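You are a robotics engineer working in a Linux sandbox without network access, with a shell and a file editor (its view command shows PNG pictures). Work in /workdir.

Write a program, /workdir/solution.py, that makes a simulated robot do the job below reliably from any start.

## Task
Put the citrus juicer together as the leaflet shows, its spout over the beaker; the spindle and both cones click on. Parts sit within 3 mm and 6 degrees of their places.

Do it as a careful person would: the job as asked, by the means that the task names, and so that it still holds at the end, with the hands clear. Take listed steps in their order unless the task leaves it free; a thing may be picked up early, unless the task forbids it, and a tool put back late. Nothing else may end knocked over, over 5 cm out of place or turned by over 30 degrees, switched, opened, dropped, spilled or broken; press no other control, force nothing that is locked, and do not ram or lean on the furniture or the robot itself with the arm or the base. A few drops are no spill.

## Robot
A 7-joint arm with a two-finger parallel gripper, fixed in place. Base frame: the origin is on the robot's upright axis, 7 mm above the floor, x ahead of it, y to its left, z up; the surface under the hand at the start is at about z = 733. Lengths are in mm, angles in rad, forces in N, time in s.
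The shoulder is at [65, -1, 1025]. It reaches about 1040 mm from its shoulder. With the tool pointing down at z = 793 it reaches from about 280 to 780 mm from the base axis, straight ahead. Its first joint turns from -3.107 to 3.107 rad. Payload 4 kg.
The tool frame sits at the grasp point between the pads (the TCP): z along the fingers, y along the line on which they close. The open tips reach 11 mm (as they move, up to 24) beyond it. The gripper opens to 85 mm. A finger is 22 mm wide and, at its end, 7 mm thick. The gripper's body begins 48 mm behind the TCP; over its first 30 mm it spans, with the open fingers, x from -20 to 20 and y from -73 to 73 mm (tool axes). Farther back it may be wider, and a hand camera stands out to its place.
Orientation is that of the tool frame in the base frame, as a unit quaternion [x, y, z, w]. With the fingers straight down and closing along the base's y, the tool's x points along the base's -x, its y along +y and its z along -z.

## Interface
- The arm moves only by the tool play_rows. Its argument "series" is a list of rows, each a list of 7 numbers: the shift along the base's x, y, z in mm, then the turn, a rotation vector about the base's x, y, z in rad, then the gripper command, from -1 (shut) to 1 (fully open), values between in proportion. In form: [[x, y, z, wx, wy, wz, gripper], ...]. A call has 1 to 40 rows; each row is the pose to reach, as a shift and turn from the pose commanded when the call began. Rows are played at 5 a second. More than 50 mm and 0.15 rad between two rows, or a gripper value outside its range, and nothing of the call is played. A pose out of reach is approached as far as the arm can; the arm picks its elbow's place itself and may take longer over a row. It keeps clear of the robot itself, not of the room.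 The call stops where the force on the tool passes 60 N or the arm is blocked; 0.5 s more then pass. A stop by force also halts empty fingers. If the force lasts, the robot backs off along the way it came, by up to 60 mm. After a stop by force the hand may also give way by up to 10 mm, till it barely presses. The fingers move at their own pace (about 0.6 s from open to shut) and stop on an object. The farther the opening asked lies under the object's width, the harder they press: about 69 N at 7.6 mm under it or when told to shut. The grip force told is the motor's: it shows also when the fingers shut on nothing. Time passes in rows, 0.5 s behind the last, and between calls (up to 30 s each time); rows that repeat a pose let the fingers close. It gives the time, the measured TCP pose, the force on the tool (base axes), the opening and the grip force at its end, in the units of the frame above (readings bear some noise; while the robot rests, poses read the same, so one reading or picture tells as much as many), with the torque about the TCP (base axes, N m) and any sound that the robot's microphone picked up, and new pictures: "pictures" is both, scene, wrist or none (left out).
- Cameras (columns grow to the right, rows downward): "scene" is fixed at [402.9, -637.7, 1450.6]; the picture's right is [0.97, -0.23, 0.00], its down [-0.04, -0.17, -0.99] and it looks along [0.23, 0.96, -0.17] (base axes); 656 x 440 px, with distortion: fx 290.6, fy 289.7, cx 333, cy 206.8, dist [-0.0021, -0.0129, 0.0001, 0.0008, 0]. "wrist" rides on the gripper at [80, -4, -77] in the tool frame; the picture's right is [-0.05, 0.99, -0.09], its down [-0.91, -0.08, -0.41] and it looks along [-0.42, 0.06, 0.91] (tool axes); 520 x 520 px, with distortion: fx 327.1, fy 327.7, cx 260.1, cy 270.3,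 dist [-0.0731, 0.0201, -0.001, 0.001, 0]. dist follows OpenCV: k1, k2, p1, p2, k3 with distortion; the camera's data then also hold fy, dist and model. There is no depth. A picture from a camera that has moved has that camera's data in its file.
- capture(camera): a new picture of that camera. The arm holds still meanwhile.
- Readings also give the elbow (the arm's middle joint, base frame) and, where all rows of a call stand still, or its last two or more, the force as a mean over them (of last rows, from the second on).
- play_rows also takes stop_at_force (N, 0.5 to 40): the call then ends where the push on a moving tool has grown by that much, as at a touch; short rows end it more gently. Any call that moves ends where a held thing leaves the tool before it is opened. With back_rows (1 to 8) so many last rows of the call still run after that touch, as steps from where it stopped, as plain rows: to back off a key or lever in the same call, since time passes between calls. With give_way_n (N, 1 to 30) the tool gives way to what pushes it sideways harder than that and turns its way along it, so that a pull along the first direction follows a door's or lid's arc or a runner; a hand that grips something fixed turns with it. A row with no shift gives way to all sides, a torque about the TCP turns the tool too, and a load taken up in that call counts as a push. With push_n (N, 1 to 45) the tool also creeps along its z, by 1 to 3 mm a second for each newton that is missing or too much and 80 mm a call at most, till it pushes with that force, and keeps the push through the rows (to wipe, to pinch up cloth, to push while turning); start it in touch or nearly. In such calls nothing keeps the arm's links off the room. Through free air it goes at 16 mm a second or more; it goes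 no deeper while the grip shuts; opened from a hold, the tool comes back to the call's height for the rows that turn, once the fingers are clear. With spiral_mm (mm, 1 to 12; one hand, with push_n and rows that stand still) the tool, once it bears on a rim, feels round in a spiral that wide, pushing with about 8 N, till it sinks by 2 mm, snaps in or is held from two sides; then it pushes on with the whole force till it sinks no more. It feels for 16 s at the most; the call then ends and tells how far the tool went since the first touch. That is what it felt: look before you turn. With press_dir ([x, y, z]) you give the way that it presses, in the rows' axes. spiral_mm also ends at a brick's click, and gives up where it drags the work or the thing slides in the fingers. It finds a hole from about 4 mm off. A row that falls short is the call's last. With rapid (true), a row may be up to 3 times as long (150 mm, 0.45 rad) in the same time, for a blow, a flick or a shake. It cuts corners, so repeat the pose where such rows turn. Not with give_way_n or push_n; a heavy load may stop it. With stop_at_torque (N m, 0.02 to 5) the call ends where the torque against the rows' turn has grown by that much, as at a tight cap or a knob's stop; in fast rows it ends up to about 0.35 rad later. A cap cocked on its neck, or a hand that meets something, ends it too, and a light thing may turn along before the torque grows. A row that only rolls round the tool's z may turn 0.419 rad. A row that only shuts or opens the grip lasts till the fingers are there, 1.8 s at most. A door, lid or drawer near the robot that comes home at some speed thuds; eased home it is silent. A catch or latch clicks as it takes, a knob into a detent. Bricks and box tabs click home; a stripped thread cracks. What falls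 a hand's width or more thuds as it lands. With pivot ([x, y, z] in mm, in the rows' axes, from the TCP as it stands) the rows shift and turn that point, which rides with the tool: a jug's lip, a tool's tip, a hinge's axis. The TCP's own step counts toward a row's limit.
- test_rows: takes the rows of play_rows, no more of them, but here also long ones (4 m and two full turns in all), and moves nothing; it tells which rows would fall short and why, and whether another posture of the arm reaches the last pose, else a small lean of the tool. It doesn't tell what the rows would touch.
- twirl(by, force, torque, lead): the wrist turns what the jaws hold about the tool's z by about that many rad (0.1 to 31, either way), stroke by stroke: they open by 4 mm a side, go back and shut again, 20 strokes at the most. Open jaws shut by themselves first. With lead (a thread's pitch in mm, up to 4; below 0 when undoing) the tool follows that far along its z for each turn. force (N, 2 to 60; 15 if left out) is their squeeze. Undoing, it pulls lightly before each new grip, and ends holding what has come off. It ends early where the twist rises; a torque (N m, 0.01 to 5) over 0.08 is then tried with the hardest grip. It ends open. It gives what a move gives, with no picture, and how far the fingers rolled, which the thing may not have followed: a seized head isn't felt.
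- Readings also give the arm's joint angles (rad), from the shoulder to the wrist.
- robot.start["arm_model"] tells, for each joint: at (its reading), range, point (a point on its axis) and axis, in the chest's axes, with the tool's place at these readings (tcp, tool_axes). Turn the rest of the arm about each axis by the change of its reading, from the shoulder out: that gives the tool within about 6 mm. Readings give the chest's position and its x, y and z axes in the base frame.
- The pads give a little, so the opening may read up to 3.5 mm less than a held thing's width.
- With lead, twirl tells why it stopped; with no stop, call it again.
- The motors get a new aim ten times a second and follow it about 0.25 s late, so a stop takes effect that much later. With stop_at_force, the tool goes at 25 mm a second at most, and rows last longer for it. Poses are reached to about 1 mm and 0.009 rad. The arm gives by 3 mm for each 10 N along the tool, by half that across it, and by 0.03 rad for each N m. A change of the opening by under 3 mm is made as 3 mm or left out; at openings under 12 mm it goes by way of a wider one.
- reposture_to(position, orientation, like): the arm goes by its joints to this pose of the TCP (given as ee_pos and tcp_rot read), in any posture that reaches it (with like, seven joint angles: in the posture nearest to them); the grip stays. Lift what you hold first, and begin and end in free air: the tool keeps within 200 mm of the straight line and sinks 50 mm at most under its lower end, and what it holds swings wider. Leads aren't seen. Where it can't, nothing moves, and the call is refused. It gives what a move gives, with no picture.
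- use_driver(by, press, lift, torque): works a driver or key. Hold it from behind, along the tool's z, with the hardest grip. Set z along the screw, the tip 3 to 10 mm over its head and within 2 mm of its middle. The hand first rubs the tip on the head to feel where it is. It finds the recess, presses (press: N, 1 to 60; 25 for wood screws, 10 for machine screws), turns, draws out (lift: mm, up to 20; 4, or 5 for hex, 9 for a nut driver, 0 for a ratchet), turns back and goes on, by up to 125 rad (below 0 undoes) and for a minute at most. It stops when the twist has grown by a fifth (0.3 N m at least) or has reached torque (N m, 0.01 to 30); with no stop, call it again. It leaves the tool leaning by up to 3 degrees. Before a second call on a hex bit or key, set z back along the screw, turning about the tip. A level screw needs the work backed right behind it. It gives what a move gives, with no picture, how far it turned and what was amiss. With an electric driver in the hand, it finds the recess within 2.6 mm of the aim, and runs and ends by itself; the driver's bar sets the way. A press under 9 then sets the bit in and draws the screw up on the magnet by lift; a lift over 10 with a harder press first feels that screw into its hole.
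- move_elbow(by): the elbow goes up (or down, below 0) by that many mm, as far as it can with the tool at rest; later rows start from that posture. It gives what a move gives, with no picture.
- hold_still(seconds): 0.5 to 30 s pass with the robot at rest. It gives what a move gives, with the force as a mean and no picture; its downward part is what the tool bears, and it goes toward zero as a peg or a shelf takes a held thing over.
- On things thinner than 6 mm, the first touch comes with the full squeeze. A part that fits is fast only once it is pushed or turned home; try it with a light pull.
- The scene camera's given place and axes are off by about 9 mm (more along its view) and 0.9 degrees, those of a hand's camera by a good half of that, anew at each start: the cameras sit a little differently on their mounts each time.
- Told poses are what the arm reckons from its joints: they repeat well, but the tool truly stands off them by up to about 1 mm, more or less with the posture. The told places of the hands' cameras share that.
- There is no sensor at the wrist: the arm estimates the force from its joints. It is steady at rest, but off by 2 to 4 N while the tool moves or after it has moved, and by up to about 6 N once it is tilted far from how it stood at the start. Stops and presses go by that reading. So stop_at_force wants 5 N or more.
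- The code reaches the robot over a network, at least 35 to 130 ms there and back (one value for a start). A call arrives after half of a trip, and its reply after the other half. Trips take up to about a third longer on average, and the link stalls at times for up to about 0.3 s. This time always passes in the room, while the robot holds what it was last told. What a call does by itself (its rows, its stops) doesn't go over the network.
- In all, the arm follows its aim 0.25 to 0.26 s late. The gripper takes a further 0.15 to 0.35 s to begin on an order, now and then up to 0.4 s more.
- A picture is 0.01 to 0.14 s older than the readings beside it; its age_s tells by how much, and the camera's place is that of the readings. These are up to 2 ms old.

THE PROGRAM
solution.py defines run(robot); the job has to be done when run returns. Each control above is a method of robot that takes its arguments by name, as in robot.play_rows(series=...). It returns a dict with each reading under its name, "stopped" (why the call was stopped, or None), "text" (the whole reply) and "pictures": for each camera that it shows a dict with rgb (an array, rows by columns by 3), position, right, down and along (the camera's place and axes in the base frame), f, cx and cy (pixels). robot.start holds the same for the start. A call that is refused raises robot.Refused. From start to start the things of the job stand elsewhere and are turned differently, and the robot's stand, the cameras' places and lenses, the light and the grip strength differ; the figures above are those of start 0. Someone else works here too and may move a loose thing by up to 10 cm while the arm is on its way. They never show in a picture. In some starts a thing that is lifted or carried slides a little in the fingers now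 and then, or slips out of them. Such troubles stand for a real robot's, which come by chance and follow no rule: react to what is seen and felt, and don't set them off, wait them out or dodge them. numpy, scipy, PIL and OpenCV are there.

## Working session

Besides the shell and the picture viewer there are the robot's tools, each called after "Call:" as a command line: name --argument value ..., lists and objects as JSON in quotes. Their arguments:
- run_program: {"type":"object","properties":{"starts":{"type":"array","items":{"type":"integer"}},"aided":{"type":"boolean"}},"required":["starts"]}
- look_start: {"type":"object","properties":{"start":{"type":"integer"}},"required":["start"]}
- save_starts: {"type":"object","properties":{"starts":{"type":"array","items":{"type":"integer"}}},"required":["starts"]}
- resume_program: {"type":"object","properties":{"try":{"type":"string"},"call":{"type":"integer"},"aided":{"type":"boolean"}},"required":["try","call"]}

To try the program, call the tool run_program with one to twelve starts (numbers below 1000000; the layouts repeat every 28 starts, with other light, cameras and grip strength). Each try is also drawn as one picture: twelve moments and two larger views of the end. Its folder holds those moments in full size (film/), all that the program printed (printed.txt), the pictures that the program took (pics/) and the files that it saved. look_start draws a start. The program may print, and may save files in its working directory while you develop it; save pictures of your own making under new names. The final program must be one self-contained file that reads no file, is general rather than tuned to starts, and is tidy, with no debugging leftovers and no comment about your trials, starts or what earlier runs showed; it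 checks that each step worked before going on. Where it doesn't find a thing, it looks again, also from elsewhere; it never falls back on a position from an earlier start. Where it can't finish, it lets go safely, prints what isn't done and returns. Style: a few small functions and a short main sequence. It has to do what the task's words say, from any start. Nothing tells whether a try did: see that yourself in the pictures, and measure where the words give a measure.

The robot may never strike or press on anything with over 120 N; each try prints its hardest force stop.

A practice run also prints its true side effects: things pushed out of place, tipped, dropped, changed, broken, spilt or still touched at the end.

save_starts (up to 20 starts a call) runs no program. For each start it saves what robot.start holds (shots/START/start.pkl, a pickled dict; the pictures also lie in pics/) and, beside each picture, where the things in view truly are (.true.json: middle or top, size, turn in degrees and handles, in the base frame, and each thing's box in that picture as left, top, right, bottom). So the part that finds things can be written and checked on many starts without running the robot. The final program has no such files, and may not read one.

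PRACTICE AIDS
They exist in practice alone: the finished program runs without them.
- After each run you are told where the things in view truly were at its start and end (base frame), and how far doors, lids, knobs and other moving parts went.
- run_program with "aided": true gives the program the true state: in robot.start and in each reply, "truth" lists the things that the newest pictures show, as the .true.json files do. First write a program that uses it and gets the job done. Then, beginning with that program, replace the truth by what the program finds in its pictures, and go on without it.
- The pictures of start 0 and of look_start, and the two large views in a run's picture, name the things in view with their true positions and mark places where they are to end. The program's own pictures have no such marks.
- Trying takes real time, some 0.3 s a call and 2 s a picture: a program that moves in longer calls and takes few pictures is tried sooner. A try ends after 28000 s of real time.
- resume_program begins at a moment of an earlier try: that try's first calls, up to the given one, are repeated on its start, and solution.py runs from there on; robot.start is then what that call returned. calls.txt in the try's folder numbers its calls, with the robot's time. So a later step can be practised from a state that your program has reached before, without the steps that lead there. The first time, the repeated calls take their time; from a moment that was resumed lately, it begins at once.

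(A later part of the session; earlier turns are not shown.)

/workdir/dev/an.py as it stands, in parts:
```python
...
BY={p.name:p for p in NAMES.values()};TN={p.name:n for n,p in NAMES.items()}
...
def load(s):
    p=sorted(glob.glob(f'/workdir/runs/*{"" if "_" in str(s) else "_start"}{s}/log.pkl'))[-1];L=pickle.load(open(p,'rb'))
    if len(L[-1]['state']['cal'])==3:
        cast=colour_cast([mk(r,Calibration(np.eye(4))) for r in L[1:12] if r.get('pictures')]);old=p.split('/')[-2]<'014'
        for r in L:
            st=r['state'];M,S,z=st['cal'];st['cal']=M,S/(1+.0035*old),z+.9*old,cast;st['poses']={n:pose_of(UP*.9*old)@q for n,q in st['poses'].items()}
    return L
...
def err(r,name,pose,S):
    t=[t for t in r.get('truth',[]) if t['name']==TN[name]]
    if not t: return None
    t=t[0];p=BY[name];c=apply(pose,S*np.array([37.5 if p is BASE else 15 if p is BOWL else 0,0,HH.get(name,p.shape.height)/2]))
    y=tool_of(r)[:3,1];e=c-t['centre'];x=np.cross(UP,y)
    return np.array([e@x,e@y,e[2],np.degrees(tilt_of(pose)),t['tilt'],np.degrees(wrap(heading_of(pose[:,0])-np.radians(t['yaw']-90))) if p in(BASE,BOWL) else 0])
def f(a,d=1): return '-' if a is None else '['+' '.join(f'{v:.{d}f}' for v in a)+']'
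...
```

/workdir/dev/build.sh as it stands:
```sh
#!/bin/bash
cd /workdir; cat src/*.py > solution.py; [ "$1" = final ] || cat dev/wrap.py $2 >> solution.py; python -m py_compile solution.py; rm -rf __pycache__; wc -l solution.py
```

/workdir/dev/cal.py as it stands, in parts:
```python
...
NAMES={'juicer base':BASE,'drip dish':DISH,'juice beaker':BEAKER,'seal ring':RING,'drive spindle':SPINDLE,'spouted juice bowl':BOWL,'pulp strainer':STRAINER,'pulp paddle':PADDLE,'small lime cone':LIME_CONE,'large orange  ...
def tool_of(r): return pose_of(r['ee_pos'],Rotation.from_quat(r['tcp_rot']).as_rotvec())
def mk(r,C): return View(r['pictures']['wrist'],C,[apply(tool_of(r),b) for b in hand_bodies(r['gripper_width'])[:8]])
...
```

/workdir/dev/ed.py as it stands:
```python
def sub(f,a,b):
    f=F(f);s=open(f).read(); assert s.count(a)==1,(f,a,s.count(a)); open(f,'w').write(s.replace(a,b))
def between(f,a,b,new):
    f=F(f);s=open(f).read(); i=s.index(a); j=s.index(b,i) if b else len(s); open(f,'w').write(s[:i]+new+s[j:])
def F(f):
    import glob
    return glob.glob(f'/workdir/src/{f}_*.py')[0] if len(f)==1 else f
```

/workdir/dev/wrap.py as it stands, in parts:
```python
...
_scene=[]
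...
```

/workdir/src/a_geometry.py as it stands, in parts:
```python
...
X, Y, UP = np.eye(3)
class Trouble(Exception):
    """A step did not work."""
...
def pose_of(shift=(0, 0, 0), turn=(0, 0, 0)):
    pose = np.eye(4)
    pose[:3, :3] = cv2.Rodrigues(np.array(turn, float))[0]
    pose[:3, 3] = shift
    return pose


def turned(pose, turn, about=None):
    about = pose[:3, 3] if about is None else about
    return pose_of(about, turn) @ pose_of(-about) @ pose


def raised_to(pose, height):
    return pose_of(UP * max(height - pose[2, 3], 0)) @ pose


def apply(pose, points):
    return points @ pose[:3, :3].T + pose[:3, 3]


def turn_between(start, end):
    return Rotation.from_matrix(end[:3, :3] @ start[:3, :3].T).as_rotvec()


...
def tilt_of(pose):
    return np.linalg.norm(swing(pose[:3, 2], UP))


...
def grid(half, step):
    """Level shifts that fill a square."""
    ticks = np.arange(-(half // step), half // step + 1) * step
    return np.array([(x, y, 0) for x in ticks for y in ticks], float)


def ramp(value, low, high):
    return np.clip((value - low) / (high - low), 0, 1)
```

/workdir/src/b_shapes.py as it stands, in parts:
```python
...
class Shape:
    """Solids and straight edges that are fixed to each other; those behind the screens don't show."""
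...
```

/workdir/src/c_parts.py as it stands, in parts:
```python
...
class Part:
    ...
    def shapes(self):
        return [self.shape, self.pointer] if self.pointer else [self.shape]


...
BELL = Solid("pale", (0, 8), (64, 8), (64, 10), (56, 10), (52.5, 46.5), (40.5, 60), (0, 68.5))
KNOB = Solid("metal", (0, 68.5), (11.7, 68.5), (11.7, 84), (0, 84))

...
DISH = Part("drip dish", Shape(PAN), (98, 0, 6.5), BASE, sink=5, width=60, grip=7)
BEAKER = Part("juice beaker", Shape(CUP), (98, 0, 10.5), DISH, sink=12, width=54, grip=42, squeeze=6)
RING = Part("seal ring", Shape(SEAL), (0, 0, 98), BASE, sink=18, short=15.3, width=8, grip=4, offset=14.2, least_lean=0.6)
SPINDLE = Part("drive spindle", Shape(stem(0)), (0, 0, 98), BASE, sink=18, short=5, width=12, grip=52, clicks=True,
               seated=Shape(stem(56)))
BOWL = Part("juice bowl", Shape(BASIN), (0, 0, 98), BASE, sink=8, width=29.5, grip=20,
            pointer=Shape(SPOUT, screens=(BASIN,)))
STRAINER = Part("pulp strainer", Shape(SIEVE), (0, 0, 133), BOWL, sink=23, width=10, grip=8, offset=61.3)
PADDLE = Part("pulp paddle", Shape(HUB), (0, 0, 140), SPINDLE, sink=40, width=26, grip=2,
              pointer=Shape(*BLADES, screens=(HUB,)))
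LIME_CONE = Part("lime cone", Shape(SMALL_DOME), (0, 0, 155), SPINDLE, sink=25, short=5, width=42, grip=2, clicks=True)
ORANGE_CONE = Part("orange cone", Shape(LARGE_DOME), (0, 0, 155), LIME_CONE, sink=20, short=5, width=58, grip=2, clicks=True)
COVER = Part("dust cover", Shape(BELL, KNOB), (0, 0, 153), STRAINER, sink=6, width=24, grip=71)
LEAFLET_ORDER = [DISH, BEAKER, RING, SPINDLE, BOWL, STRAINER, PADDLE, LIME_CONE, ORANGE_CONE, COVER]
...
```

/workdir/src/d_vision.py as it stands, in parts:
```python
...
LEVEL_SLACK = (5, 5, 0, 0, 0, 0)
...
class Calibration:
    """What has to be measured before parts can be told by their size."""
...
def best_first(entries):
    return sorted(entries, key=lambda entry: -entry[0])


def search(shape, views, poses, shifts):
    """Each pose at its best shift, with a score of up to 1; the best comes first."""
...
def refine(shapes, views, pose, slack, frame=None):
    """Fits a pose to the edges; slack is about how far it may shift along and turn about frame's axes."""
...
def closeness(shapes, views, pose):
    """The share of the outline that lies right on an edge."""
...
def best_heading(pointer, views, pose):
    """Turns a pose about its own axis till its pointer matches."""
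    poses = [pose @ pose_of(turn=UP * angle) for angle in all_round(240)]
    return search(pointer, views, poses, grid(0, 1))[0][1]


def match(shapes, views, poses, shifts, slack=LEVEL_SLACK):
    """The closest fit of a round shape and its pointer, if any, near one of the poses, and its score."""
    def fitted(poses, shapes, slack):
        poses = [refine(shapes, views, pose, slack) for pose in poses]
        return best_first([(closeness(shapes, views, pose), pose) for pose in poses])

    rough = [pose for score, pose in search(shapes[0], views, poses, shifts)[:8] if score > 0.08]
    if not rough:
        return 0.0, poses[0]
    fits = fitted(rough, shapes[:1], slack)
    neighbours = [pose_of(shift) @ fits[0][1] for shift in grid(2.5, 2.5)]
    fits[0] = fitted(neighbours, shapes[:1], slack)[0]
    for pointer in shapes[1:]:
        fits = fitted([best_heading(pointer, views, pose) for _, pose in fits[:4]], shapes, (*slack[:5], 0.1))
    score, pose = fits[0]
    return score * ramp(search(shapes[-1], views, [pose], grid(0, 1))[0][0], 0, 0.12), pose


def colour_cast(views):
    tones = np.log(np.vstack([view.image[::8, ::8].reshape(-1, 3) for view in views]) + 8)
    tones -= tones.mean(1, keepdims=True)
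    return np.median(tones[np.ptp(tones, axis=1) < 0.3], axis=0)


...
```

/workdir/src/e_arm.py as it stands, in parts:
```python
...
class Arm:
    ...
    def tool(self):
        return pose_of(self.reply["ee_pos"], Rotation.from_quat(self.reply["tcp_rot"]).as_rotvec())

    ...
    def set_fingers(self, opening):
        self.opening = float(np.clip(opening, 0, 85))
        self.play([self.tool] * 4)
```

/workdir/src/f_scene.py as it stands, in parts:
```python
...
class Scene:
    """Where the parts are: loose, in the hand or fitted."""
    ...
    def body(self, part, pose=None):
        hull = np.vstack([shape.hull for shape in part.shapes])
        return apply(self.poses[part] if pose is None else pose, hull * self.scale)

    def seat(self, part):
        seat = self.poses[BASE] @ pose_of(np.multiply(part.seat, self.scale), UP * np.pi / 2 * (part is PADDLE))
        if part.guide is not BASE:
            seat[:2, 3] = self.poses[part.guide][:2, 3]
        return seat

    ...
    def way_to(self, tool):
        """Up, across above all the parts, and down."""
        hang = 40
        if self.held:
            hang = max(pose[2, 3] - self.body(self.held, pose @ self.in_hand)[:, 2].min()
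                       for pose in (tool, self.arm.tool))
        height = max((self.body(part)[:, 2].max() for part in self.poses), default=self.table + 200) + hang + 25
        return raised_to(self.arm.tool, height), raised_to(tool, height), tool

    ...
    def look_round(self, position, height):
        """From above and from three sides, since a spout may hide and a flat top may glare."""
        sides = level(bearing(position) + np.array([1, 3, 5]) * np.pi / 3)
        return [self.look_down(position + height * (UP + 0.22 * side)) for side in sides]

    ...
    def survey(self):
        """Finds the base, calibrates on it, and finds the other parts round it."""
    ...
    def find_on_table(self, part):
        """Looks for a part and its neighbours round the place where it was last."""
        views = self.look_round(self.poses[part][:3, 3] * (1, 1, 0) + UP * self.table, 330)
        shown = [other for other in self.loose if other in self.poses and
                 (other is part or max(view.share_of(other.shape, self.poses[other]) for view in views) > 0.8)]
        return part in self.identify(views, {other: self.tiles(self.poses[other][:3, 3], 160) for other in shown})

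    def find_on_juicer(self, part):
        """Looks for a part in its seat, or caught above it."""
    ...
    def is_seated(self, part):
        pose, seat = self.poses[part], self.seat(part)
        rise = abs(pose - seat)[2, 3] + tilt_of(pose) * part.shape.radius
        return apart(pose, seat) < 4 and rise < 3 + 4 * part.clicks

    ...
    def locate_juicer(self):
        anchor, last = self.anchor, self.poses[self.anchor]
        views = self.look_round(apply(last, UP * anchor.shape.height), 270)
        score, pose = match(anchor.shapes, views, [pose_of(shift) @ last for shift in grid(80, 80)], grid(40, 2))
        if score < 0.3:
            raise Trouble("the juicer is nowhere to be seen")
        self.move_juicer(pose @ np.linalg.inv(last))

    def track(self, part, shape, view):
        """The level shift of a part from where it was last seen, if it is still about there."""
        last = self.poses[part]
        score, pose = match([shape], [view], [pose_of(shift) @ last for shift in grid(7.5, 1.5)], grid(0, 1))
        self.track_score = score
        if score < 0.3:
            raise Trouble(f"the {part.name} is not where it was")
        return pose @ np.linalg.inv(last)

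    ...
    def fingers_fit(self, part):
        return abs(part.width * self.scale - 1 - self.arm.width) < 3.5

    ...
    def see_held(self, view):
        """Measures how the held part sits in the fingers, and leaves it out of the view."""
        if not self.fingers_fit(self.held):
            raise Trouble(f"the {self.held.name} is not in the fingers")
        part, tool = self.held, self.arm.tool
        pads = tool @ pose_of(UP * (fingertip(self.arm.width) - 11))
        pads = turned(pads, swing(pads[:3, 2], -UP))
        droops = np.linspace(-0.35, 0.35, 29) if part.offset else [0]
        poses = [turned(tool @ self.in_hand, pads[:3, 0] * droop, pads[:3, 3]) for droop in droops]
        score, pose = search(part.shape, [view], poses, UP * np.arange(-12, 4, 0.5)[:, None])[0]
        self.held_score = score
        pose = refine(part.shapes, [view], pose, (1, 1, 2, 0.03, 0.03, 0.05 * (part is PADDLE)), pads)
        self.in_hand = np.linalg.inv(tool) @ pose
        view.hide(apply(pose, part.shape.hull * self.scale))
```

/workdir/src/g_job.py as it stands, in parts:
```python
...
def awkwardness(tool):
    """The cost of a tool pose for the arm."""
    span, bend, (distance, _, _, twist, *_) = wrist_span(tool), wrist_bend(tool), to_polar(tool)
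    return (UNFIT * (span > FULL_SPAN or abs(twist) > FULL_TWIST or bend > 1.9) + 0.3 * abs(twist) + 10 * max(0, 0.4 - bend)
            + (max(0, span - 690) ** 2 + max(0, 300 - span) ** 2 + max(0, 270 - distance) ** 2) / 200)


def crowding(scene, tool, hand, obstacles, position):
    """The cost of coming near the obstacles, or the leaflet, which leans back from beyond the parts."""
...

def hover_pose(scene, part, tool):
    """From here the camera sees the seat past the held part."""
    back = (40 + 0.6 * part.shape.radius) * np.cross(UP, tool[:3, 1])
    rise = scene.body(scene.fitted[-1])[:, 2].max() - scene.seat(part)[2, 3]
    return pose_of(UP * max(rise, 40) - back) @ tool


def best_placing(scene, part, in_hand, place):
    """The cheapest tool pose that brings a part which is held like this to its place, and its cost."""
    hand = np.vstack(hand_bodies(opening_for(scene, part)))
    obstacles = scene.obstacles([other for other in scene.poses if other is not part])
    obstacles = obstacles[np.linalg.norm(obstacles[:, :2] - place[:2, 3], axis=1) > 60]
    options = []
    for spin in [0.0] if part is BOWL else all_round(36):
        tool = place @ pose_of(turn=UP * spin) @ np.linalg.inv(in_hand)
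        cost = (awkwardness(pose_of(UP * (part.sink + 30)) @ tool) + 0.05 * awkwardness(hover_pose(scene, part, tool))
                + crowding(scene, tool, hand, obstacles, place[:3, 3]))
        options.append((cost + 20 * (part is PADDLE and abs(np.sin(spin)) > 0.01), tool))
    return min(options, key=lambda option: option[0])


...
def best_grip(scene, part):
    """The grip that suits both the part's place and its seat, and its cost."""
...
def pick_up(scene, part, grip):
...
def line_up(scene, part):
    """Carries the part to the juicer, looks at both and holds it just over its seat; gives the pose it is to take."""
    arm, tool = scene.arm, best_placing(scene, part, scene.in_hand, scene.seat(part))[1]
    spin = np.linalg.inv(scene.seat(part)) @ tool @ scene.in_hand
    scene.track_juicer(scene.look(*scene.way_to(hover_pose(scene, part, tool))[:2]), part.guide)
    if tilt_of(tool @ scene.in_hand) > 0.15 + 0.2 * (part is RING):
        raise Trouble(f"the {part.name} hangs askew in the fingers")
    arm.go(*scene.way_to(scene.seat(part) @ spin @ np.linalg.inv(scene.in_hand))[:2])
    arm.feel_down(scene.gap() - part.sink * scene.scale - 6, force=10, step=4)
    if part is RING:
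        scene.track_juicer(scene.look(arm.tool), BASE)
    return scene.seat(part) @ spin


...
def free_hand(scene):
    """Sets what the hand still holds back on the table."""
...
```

View /workdir/dev/m.png

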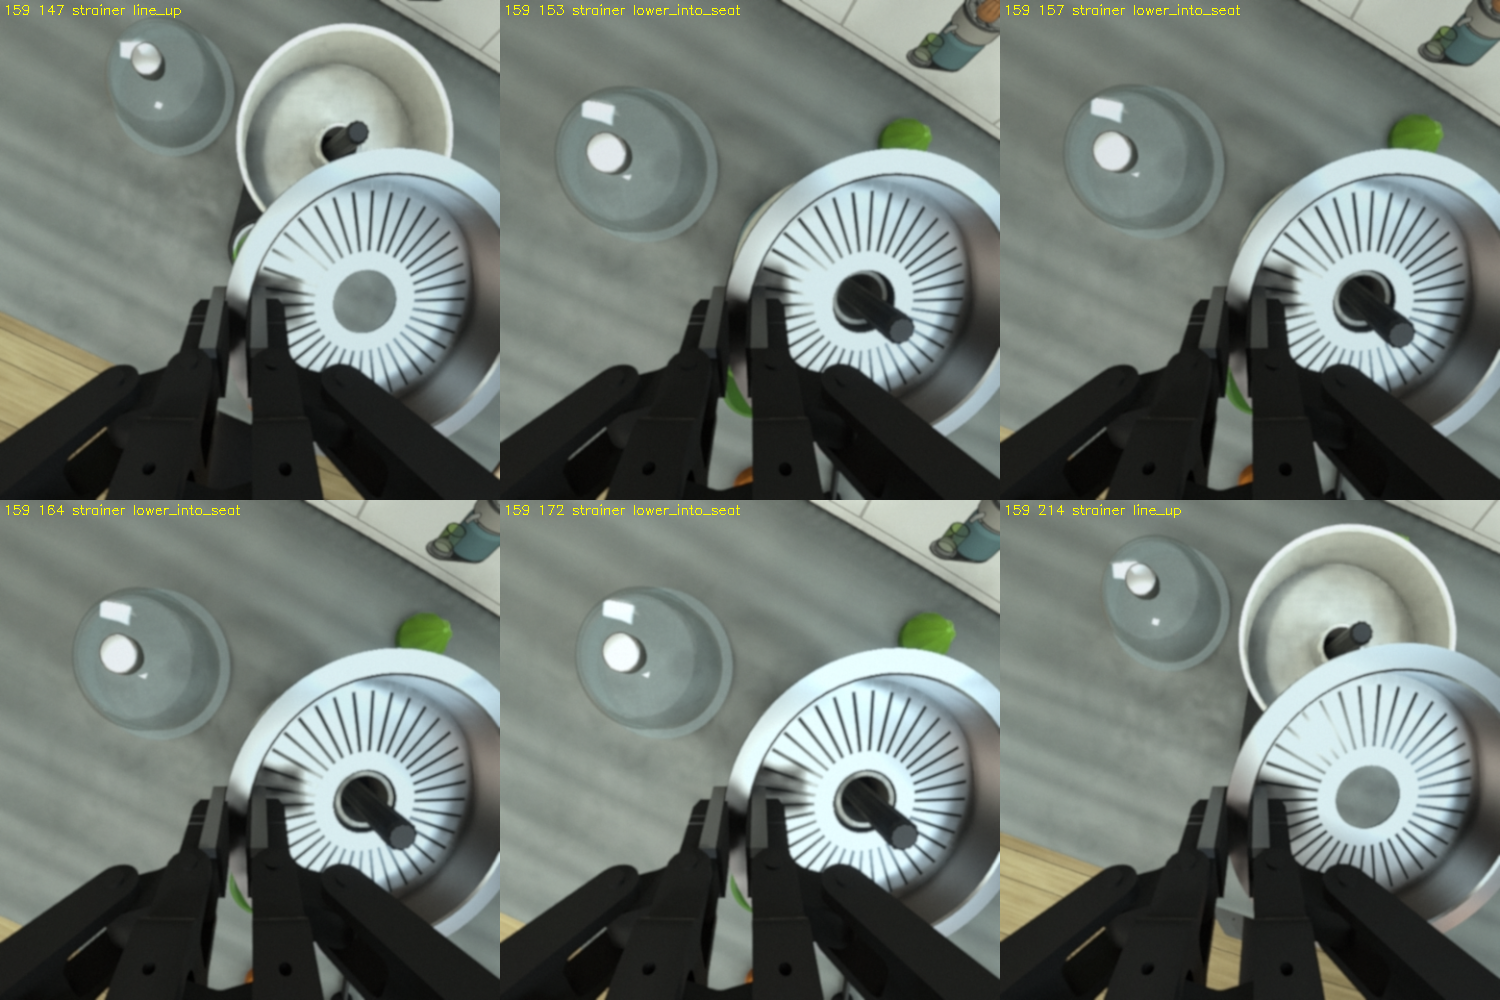

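```bash
cd /workdir/dev && cat > t_e.py <<'E'
from ed import *
between('d','def match(','def colour_cast','''def best_fits(shapes, views, poses, slack, frame=None):
    poses = [refine(shapes, views, pose, slack, frame) for pose in poses]
    return best_first([(closeness(shapes, views, pose), pose) for pose in poses])


def match(shapes, views, poses, shifts, slack=LEVEL_SLACK):
    """The closest fit of a round shape and its pointer, if any, near one of the poses, and its score."""
    rough = [pose for score, pose in search(shapes[0], views, poses, shifts)[:8] if score > 0.08]
    if not rough:
        return 0.0, poses[0]
    fits = best_fits(shapes[:1], views, rough, slack)
    fits[0] = best_fits(shapes[:1], views, shifted(fits[0][1], grid(2.5, 2.5)), slack)[0]
    for pointer in shapes[1:]:
        fits = best_fits(shapes, views, [best_heading(pointer, views, pose) for _, pose in fits[:4]], (*slack[:5], 0.1))
    score, pose = fits[0]
    return score * ramp(search(shapes[-1], views, [pose], grid(0, 1))[0][0], 0, 0.12), pose


''')
sub('a','def raised_to(','''def shifted(pose, shifts):
    return [pose_of(shift) @ pose for shift in shifts]


def raised_to(''')
sub('f','[pose_of(shift) @ last for shift in grid(80, 80)]','shifted(last, grid(80, 80))')
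sub('f','[pose_of(shift) @ last for shift in grid(7.5, 1.5)]','shifted(last, grid(7.5, 1.5))')
between('f','        droops = np.linspace','        self.in_hand = np.linalg.inv(tool) @ pose','''        pose = tool @ self.in_hand
        slack = (1, 1, 2, 0.03, 0.03, 0.05 * (part is PADDLE))
        if part is RING:
            poses, slack = shifted(pose, grid(3, 1.5)), (1, 1, 0, 0, 0, 0)
        else:
            droops = np.linspace(-0.35, 0.35, 29) if part is STRAINER else [0]
            poses = [turned(pose, pads[:3, 0] * droop, pads[:3, 3]) for droop in droops]
            poses = [pose] + [slid for _, slid in search(part.shape, [view], poses, UP * np.arange(-12, 4, 0.5)[:, None])[:6]]
        self.held_score, pose = best_fits(part.shapes, [view], poses, slack, pads)[0]
''')
sub('c','sink=23, width=10','sink=23, short=15, width=10')
sub('c','sink=6, width=24, grip=71)','sink=6, width=24, grip=71, seated=Shape(KNOB))')
between('g','def hover_pose','def best_placing','''def hover_pose(scene, part, tool, in_hand):
    """Above and behind a tool pose, from where the camera sees the juicer's top past the held part."""
    ahead, eye, seat = np.cross(UP, tool[:3, 1]), (tool @ scene.arm.camera)[:3, 3], scene.seat(part)[:3, 3]
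    rise = max(scene.top_of(scene.fitted) + 25 - seat[2], 0)
    sight = scene.body(part, tool @ in_hand)[:len(part.shape.hull)] - eye
    shadow = (eye - seat) @ ahead + (sight @ ahead / -sight[:, 2]).max() * (eye[2] + rise - scene.top_of([scene.anchor]))
    return pose_of(UP * rise - max(shadow + 40, 50) * ahead) @ tool


''')
between('g','        cost = (awkwardness(pose_of(UP * (part.sink + 30))','        options.append((cost + 20','''        cost = awkwardness(pose_of(UP * (part.sink + 30)) @ tool) + crowding(scene, tool, hand, obstacles, place[:3, 3])
        cost += 0.05 * awkwardness(tool @ hover)
''')
sub('g','''    options = []
    for spin in [0.0] if''','''    tool, options = scene.seat(part) @ np.linalg.inv(in_hand), []
    hover = np.linalg.inv(tool) @ hover_pose(scene, part, tool, in_hand)
    for spin in [0.0] if''')
sub('g','hover_pose(scene, part, tool))[:2])','hover_pose(scene, part, tool, scene.in_hand))[:2])')
sub('g','sight = scene.body(part, tool @ in_hand)[:len(part.shape.hull)] - eye','sight = apply(tool @ in_hand, part.shape.hull * scene.scale) - eye')
sub('f','''    def seat(self, part):''','''    def top_of(self, parts):
        return max((self.body(part)[:, 2].max() for part in parts), default=self.table + 200)

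    def seat(self, part):''')
sub('f','max((self.body(part)[:, 2].max() for part in self.poses), default=self.table + 200) + hang + 25','self.top_of(self.poses) + hang + 25')
E
python t_e.py && cat > bench3.py <<'E'
"""replays see_held on logged pictures"""
from an import *
from multiprocessing import Pool
RUNS=[p.split('/')[-2] for p in sorted(glob.glob('/workdir/runs/*/log.pkl')) if p.split('/')[-2][:3] in sys.argv[1].split(',')]
def restore(st,r):
    arm=Arm.__new__(Arm);arm.reply=r
    sc=Scene(arm);sc.calibration=Calibration(*st['cal']);sc.poses={BY[n]:q.copy() for n,q in st['poses'].items()};sc.fitted=[BY[n] for n in st['fitted']];sc.held=BY.get(st['held']);sc.in_hand=st['in_hand'];return sc
def job(n):
    L=load(n);out=[];ih=None;P=[]
    for i,r in enumerate(L):
        if r['where'][1:3]==['set_fingers','pick_up']: ih=r['state']['in_hand'];k=0
        if r.get('pictures'): P.append(r)
        if i and r.get('pictures') and L[i-1]['state']['held'] and not r['stopped'] and r['state']['held_score']:
            sc=restore(L[i-1]['state'],r);p=sc.held
            if p is RING and n<'027' or k>3: continue
            sc.in_hand=ih;sc.see_held(mk(r,sc.calibration));ih=sc.in_hand;k+=1
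            e=err(r,p.name,tool_of(r)@ih,sc.scale);e0=err(r,p.name,tool_of(r)@r['state']['in_hand'],sc.scale)
            if e is not None: out.append((p.name,n,i,k,sc.held_score,e,e0))
        if r['state']['checked'] and r['part'] in('dust cover','orange cone'):
            sc=restore(L[i-1]['state'],r);V=[mk(q,sc.calibration) for q in P[-3:]];sc.look_round=lambda *a:V;sc.find_on_juicer(COVER);c=sc.checked
            print(n,r['part'],f(c[:2],2),f((c[2]-c[3])[:3,3]),'%.1f'%(tilt_of(c[2])*64),f(err(r,'dust cover',c[2],sc.scale)))
    return out
if __name__=='__main__':
    R=sum(Pool(2).map(job,RUNS,1),[])
    for p in LEAFLET_ORDER:
        for first in (True,False):
            a=[e for e in R if e[0]==p.name and (e[3]==1)==first]
            if a:
                g=lambda j:np.array([[*e[j][:3],e[j][3]-e[j][4]] for e in a])
                print(f'{p.name:14}',first,len(a),'%.2f'%min(e[4] for e in a),'mean',f(g(5).mean(0)),'sd',f(g(5).std(0)),'max',f(abs(g(5)).max(0)),'old max',f(abs(g(6)).max(0)))
E
time python bench3.py 013,025,027
```

```text
025_start143 orange cone [0.00 0.28] [-9.5 -10.7 1.0] 21.0 [-26.6 223.1 163.4 18.8 0.0 0.0]
025_start143 dust cover [0.57 0.62] [0.2 -0.3 0.5] 0.5 [-0.3 0.6 0.3 0.5 0.0 0.0]
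027_start159 orange cone [0.00 0.33] [-9.5 -8.9 1.2] 18.4 [-61.7 166.0 148.4 16.5 0.0 0.0]
027_start159 dust cover [0.52 0.52] [-1.1 -0.1 1.0] 1.0 [-1.7 0.3 1.0 0.9 0.0 0.0]
027_start159 dust cover [0.54 0.55] [-1.3 -0.2 0.8] 0.5 [-1.3 0.5 0.8 0.4 0.0 0.0]
027_start159 dust cover [0.53 0.54] [0.8 1.3 0.8] 0.8 [0.8 -0.2 0.7 0.7 0.0 0.0]
027_start162 orange cone [0.00 0.30] [-0.4 -5.6 8.2] 19.4 [-165.5 167.4 151.9 17.4 0.0 0.0]
027_start162 dust cover [0.53 0.57] [-0.7 1.2 2.1] 1.2 [-0.9 -0.6 1.7 1.1 0.0 0.0]
027_start165 orange cone [0.00 0.35] [-8.7 -13.3 1.7] 18.8 [75.1 205.5 149.5 16.8 0.0 0.0]
027_start165 dust cover [0.58 0.62] [-1.3 0.4 0.4] 0.5 [0.4 -0.0 1.0 0.5 0.0 0.0]
027_start157 orange cone [0.00 0.30] [-11.8 -0.1 3.9] 18.0 [-300.5 -251.8 159.2 16.1 0.0 0.0]
027_start157 dust cover [0.56 0.56] [1.5 1.6 2.0] 0.8 [0.8 -0.3 1.0 0.7 0.0 0.0]
027_start160 orange cone [0.00 0.33] [-8.8 -8.4 2.2] 18.3 [-307.4 -205.2 145.0 16.4 0.0 0.0]
027_start160 dust cover [0.62 0.63] [0.8 2.0 1.0] 1.3 [1.4 0.4 1.4 1.1 0.0 0.0]
027_start164 orange cone [0.00 0.32] [0.3 -7.3 6.7] 19.0 [-158.8 189.4 152.8 17.0 0.0 0.0]
027_start164 dust cover [0.61 0.62] [0.5 -1.4 0.5] 0.5 [0.2 1.1 0.4 0.4 0.0 0.0]multiprocessing.pool.RemoteTraceback: 
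"""
Traceback (most recent call last):
  File "/workdir/dev/bench3.py", line 16, in job
    sc.in_hand=ih;sc.see_held(mk(r,sc.calibration));ih=sc.in_hand;k+=1
                  ~~~~~~~~~~~^^^^^^^^^^^^^^^^^^^^^^
  File "<string>", line 810, in see_held
cal.Trouble: the drive spindle is not in the fingers
"""

The above exception was the direct cause of the following exception:

Traceback (most recent call last):
  File "/workdir/dev/bench3.py", line 24, in <module>
    R=sum(Pool(2).map(job,RUNS,1),[])
          ~~~~~~~~~~~^^^^^^^^^^^^
cal.Trouble: the drive spindle is not in the fingers

real	0m46.321s
user	1m23.386s
sys	0m2.180s
```

```bash
cd /workdir/dev && cat > t_e.py <<'E'
from ed import *
sub('c','(0, 68.5), (11.7, 68.5), (11.7, 84), (0, 84))','(0, 69), (11.7, 69), (11.7, 84.8), (0, 84.8))')
sub('f','tilt_of(pose) * part.shape.radius','tilt_of(pose) * (part.seated or part.shape).radius')
sub('bench3.py',"if p is RING and n<'027' or k>3: continue","if p is RING and n<'027' or k>3 or not sc.fingers_fit(p): continue")
sub('bench3.py',"in('dust cover','orange cone')","in('dust cover',)")
E
python t_e.py; time python bench3.py 013,025,027
```

```text
013_start148 dust cover [0.55 0.55] [1.5 0.2 1.5] 0.7 [0.6 -0.1 1.7 0.7 0.0 0.0]
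013_start148 dust cover [0.55 0.55] [-0.8 1.7 0.3] 1.3 [-1.2 -0.2 0.6 1.2 0.0 0.0]
013_start148 dust cover [0.00 0.32] [-7.6 6.7 10.0] 19.0 [398.5 61.0 163.3 17.0 5.0 0.0]
013_start148 dust cover [0.00 0.24] [-3.3 -2.6 4.3] 18.7 [400.2 67.6 157.6 16.7 5.0 0.0]
013_start148 dust cover [0.00 0.34] [-7.8 6.2 7.2] 18.7 [395.7 65.6 160.6 16.7 5.0 0.0]
013_start148 dust cover [0.00 0.33] [-7.7 -3.8 -0.3] 20.2 [389.5 99.1 152.8 18.1 5.0 0.0]
027_start159 dust cover [0.51 0.55] [-1.0 -0.2 0.3] 0.9 [-1.6 0.4 0.3 0.8 0.0 0.0]
027_start159 dust cover [0.54 0.55] [-1.3 -0.2 0.1] 0.4 [-1.3 0.5 0.1 0.4 0.0 0.0]
027_start159 dust cover [0.52 0.52] [1.7 -0.9 -0.0] 1.0 [1.0 0.9 -0.1 0.9 0.0 0.0]
027_start162 dust cover [0.53 0.58] [0.6 0.3 1.4] 0.5 [-0.4 0.1 0.9 0.5 0.0 0.0]
027_start165 dust cover [0.58 0.61] [-1.4 0.4 -0.3] 0.6 [0.4 -0.1 0.3 0.5 0.0 0.0]
025_start143 dust cover [0.57 0.63] [0.2 -0.3 -0.3] 0.5 [-0.3 0.6 -0.5 0.5 0.0 0.0]
027_start157 dust cover [0.55 0.54] [0.3 -0.0 -0.1] 0.3 [-0.7 0.4 -1.1 0.3 0.0 0.0]
027_start160 dust cover [0.62 0.63] [0.8 2.0 0.3] 1.3 [1.5 0.4 0.7 1.1 0.0 0.0]
027_start164 dust cover [0.61 0.61] [0.5 -1.3 -0.1] 0.5 [0.2 1.1 -0.3 0.4 0.0 0.0]
drip dish      True 29 0.11 mean [-0.6 0.0 -1.1 -6.7] sd [2.4 0.5 3.7 32.9] max [10.1 1.7 18.8 179.8] old max [10.5 1.7 7.5 179.9]
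drip dish      False 1 0.68 mean [-0.1 0.2 -0.1 0.7] sd [0.0 0.0 0.0 0.0] max [0.1 0.2 0.1 0.7] old max [0.1 0.2 0.1 0.7]
juice beaker   True 23 0.55 mean [-0.2 0.1 -0.1 0.2] sd [0.6 0.4 0.6 0.2] max [1.6 0.9 1.4 0.5] old max [1.7 0.9 1.4 0.7]
juice beaker   False 2 0.37 mean [-0.5 0.2 -1.0 0.2] sd [0.1 0.2 0.1 0.0] max [0.5 0.3 1.1 0.2] old max [0.4 0.3 1.0 0.3]
seal ring      True 8 0.38 mean [-0.1 -0.1 -0.4 -1.1] sd [0.5 0.5 0.7 1.5] max [0.8 1.1 1.3 4.7] old max [2.9 2.8 11.9 15.3]
seal ring      False 16 0.38 mean [-0.1 -0.0 -0.5 0.3] sd [0.5 0.6 0.8 1.2] max [1.1 1.3 1.7 2.5] old max [2.6 9.3 33.3 16.9]
drive spindle  True 14 0.63 mean [0.5 0.0 0.5 0.6] sd [0.3 0.4 1.3 0.6] max [1.1 0.6 3.8 1.4] old max [1.2 0.6 3.8 1.7]
drive spindle  False 6 0.48 mean [0.7 0.1 1.1 -0.3] sd [0.4 0.4 2.0 0.5] max [1.2 0.5 5.3 0.7] old max [1.3 0.5 1.5 0.9]
juice bowl     True 31 0.22 mean [0.1 -0.1 0.1 0.2] sd [0.6 0.5 1.0 0.7] max [1.6 1.2 4.3 3.1] old max [1.6 1.2 1.7 3.1]
juice bowl     False 39 0.29 mean [0.1 -0.1 0.3 -0.1] sd [0.7 0.5 0.9 0.7] max [2.0 1.6 4.4 2.6] old max [2.0 1.4 1.8 2.6]
pulp strainer  True 9 0.44 mean [-0.2 0.4 -0.3 -0.1] sd [0.7 0.4 0.8 0.5] max [2.0 1.1 2.4 1.1] old max [1.9 1.4 3.3 3.5]
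pulp strainer  False 3 0.56 mean [0.1 0.2 0.5 0.1] sd [0.3 0.4 0.0 0.1] max [0.4 0.7 0.6 0.2] old max [0.5 1.9 4.0 3.2]
pulp paddle    True 8 0.33 mean [-0.1 -0.4 -0.1 0.6] sd [0.3 0.6 0.7 0.5] max [0.6 1.4 1.3 1.0] old max [0.6 1.4 2.0 1.0]
pulp paddle    False 2 0.44 mean [0.5 -0.8 1.1 0.5] sd [0.1 0.2 0.1 0.1] max [0.6 1.0 1.2 0.6] old max [0.5 1.0 0.6 0.7]
lime cone      True 8 0.42 mean [-0.0 0.0 0.4 0.5] sd [0.6 0.4 0.7 0.2] max [0.9 0.8 1.8 0.8] old max [0.9 0.8 1.8 0.8]
lime cone      False 7 0.48 mean [-0.5 -0.0 1.1 -1.9] sd [0.7 0.4 0.4 1.7] max [1.4 0.9 1.8 4.3] old max [1.4 0.8 3.4 4.3]
orange cone    True 8 0.40 mean [0.1 0.2 0.2 0.2] sd [0.5 0.6 0.4 0.3] max [1.1 1.1 0.7 0.7] old max [1.1 1.1 1.6 1.5]
dust cover     True 10 0.43 mean [-0.2 0.3 -0.2 0.3] sd [0.4 0.4 0.7 0.5] max [1.0 1.1 1.1 0.8] old max [1.6 1.0 4.9 0.9]
real	0m47.265s
user	1m26.226s
sys	0m1.465s
```

```bash
cd /workdir/dev && cat >> bench3.py <<'E'
    for e in R:
        if abs(e[5][:3]).max()>2.5 or abs(e[5][3]-e[5][4])>5: print(e[:4],'%.2f'%e[4],f(e[5]),f(e[6]))
E
sed -i "s/in('dust cover',)/in()/" bench3.py; python bench3.py 013,025,027 | grep '^('
```

```text
('drip dish', '013_start153', 62, 1) 0.11 [-10.1 0.7 -7.2 0.9 13.0 0.0] [-10.5 0.5 -7.0 0.4 13.0 0.0]
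('drip dish', '013_start153', 75, 1) 0.13 [-8.6 0.3 -18.8 0.5 15.0 0.0] [-8.4 0.9 -7.5 0.4 15.0 0.0]
('drip dish', '013_start153', 88, 1) 0.34 [0.5 -0.1 -1.2 0.2 180.0 0.0] [1.8 -0.0 -0.8 0.1 180.0 0.0]
('drip dish', '025_start140', 27, 1) 0.31 [1.8 1.0 -5.0 0.4 0.0 0.0] [1.8 1.0 -5.0 0.4 0.0 0.0]
('drive spindle', '025_start146', 92, 1) 0.69 [0.6 0.5 3.8 0.1 0.0 0.0] [0.6 0.5 3.8 0.1 0.0 0.0]
('drive spindle', '025_start146', 93, 2) 0.72 [0.8 0.5 5.3 0.7 0.0 0.0] [0.2 0.4 0.9 0.9 0.0 0.0]
('juice bowl', '027_start161', 128, 1) 0.32 [1.0 0.4 4.3 1.5 3.0 0.7] [0.4 0.0 -0.5 0.4 3.0 0.7]
('juice bowl', '027_start161', 129, 2) 0.35 [1.7 -1.1 4.4 1.8 3.0 5.6] [1.7 -1.1 -1.0 0.4 3.0 5.6]
```

```bash
cd /workdir/dev && cat > drop_tail.py <<'E'

import random
DROP={}
_play=Arm.play
def play(self,path,**options):
    sc=_scene[0] if _scene else None
    if sc and sc.held and DROP.get(sc.held,0)>0 and options.get('pictures') and len(path)>8:
        DROP[sc.held]-=1;k=random.randint(3,len(path)-2);print('drop',sc.held.name,k,len(path))
        start=self.tool;rows=[np.r_[(p-start)[:3,3],turn_between(start,p),(self.opening if i<k-2 else min(self.width+12,85))/42.5-1].tolist() for i,p in enumerate(path[:min(k+2,40)])]
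        self.reply=self.robot.play_rows(series=rows);self.opening=min(self.width+12,85)
        if not sc.fingers_fit(sc.held): raise Trouble('dropped')
        self.set_fingers(self.opening);raise Trouble('dropped')
    return _play(self,path,**options)
Arm.play=play
E
cat drop_tail.py > /tmp/t1.py; cat >> /tmp/t1.py <<'E'
def _run(robot):
    scene=Scene(Arm(robot));scene.survey();random.seed(int(scene.table*1000))
    for part in [SPINDLE,BEAKER,LIME_CONE,ORANGE_CONE,DISH,RING,PADDLE,STRAINER,COVER,BOWL]:
        DROP[part]=1
        try:
            scene.arm.opening=85
            if not scene.find_on_table(part): continue
            pick_up(scene,part,best_grip(scene,part)[1]);line_up(scene,part)
        except Trouble as t:
            if 'dropped' not in str(t): print(t)
            free_hand(scene);scene.arm.opening=85
            scene.look_round(scene.poses[part][:3,3]*(1,1,0)+UP*scene.table,330)
            scene.poses[part][2,3]=scene.table+70
            print([(t['centre'][2]-round(scene.table),t['tilt']) for t in scene.arm.reply['truth'] if NAMES.get(t['name']) is part])
E
./build.sh dev /tmp/t1.py; sed -n 1,30p plan.py; time python plan.py 18,21 2>&1 | tail -30
```

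```text
1114 solution.py
from cal import *
TT=pickle.load(open('T.pkl','rb'))
for s in map(int,sys.argv[1:]):
    T=TT[s];S=T['juicer base']['size'][1]/195;sc=Scene(None);sc.calibration.scale=S;sc.calibration.table=T['juicer base']['foot_top_z'][0]
    sc.poses={p:true_pose(T[n],S) for n,p in NAMES.items()};t0=time.time();o=[]
    for p in LEAFLET_ORDER:
        c,g=best_grip(sc,p);a=sc.poses[p]@g;b=best_placing(sc,p,np.linalg.inv(g),sc.seat(p))[1]
        w=apply(a,-310*UP);pole=np.hypot(w[0]+75,w[1]-190)
        o.append(f'{c:3.0f} {np.arcsin(g[2,0]):4.1f}'+('P%d'%pole if pole<170 else ''))
        sc.poses[p]=sc.seat(p);sc.fitted.append(p)
    print(f'{s:2}',round(distance_out(sc.poses[BASE][:3,3])),' |'.join(o),round(time.time()-t0))
Traceback (most recent call last):
  File "/workdir/dev/plan.py", line 3, in <module>
    for s in map(int,sys.argv[1:]):
             ~~~^^^^^^^^^^^^^^^^^^
ValueError: invalid literal for int() with base 10: '18,21'
real	0m0.507s
user	0m0.528s
sys	0m0.110s
```

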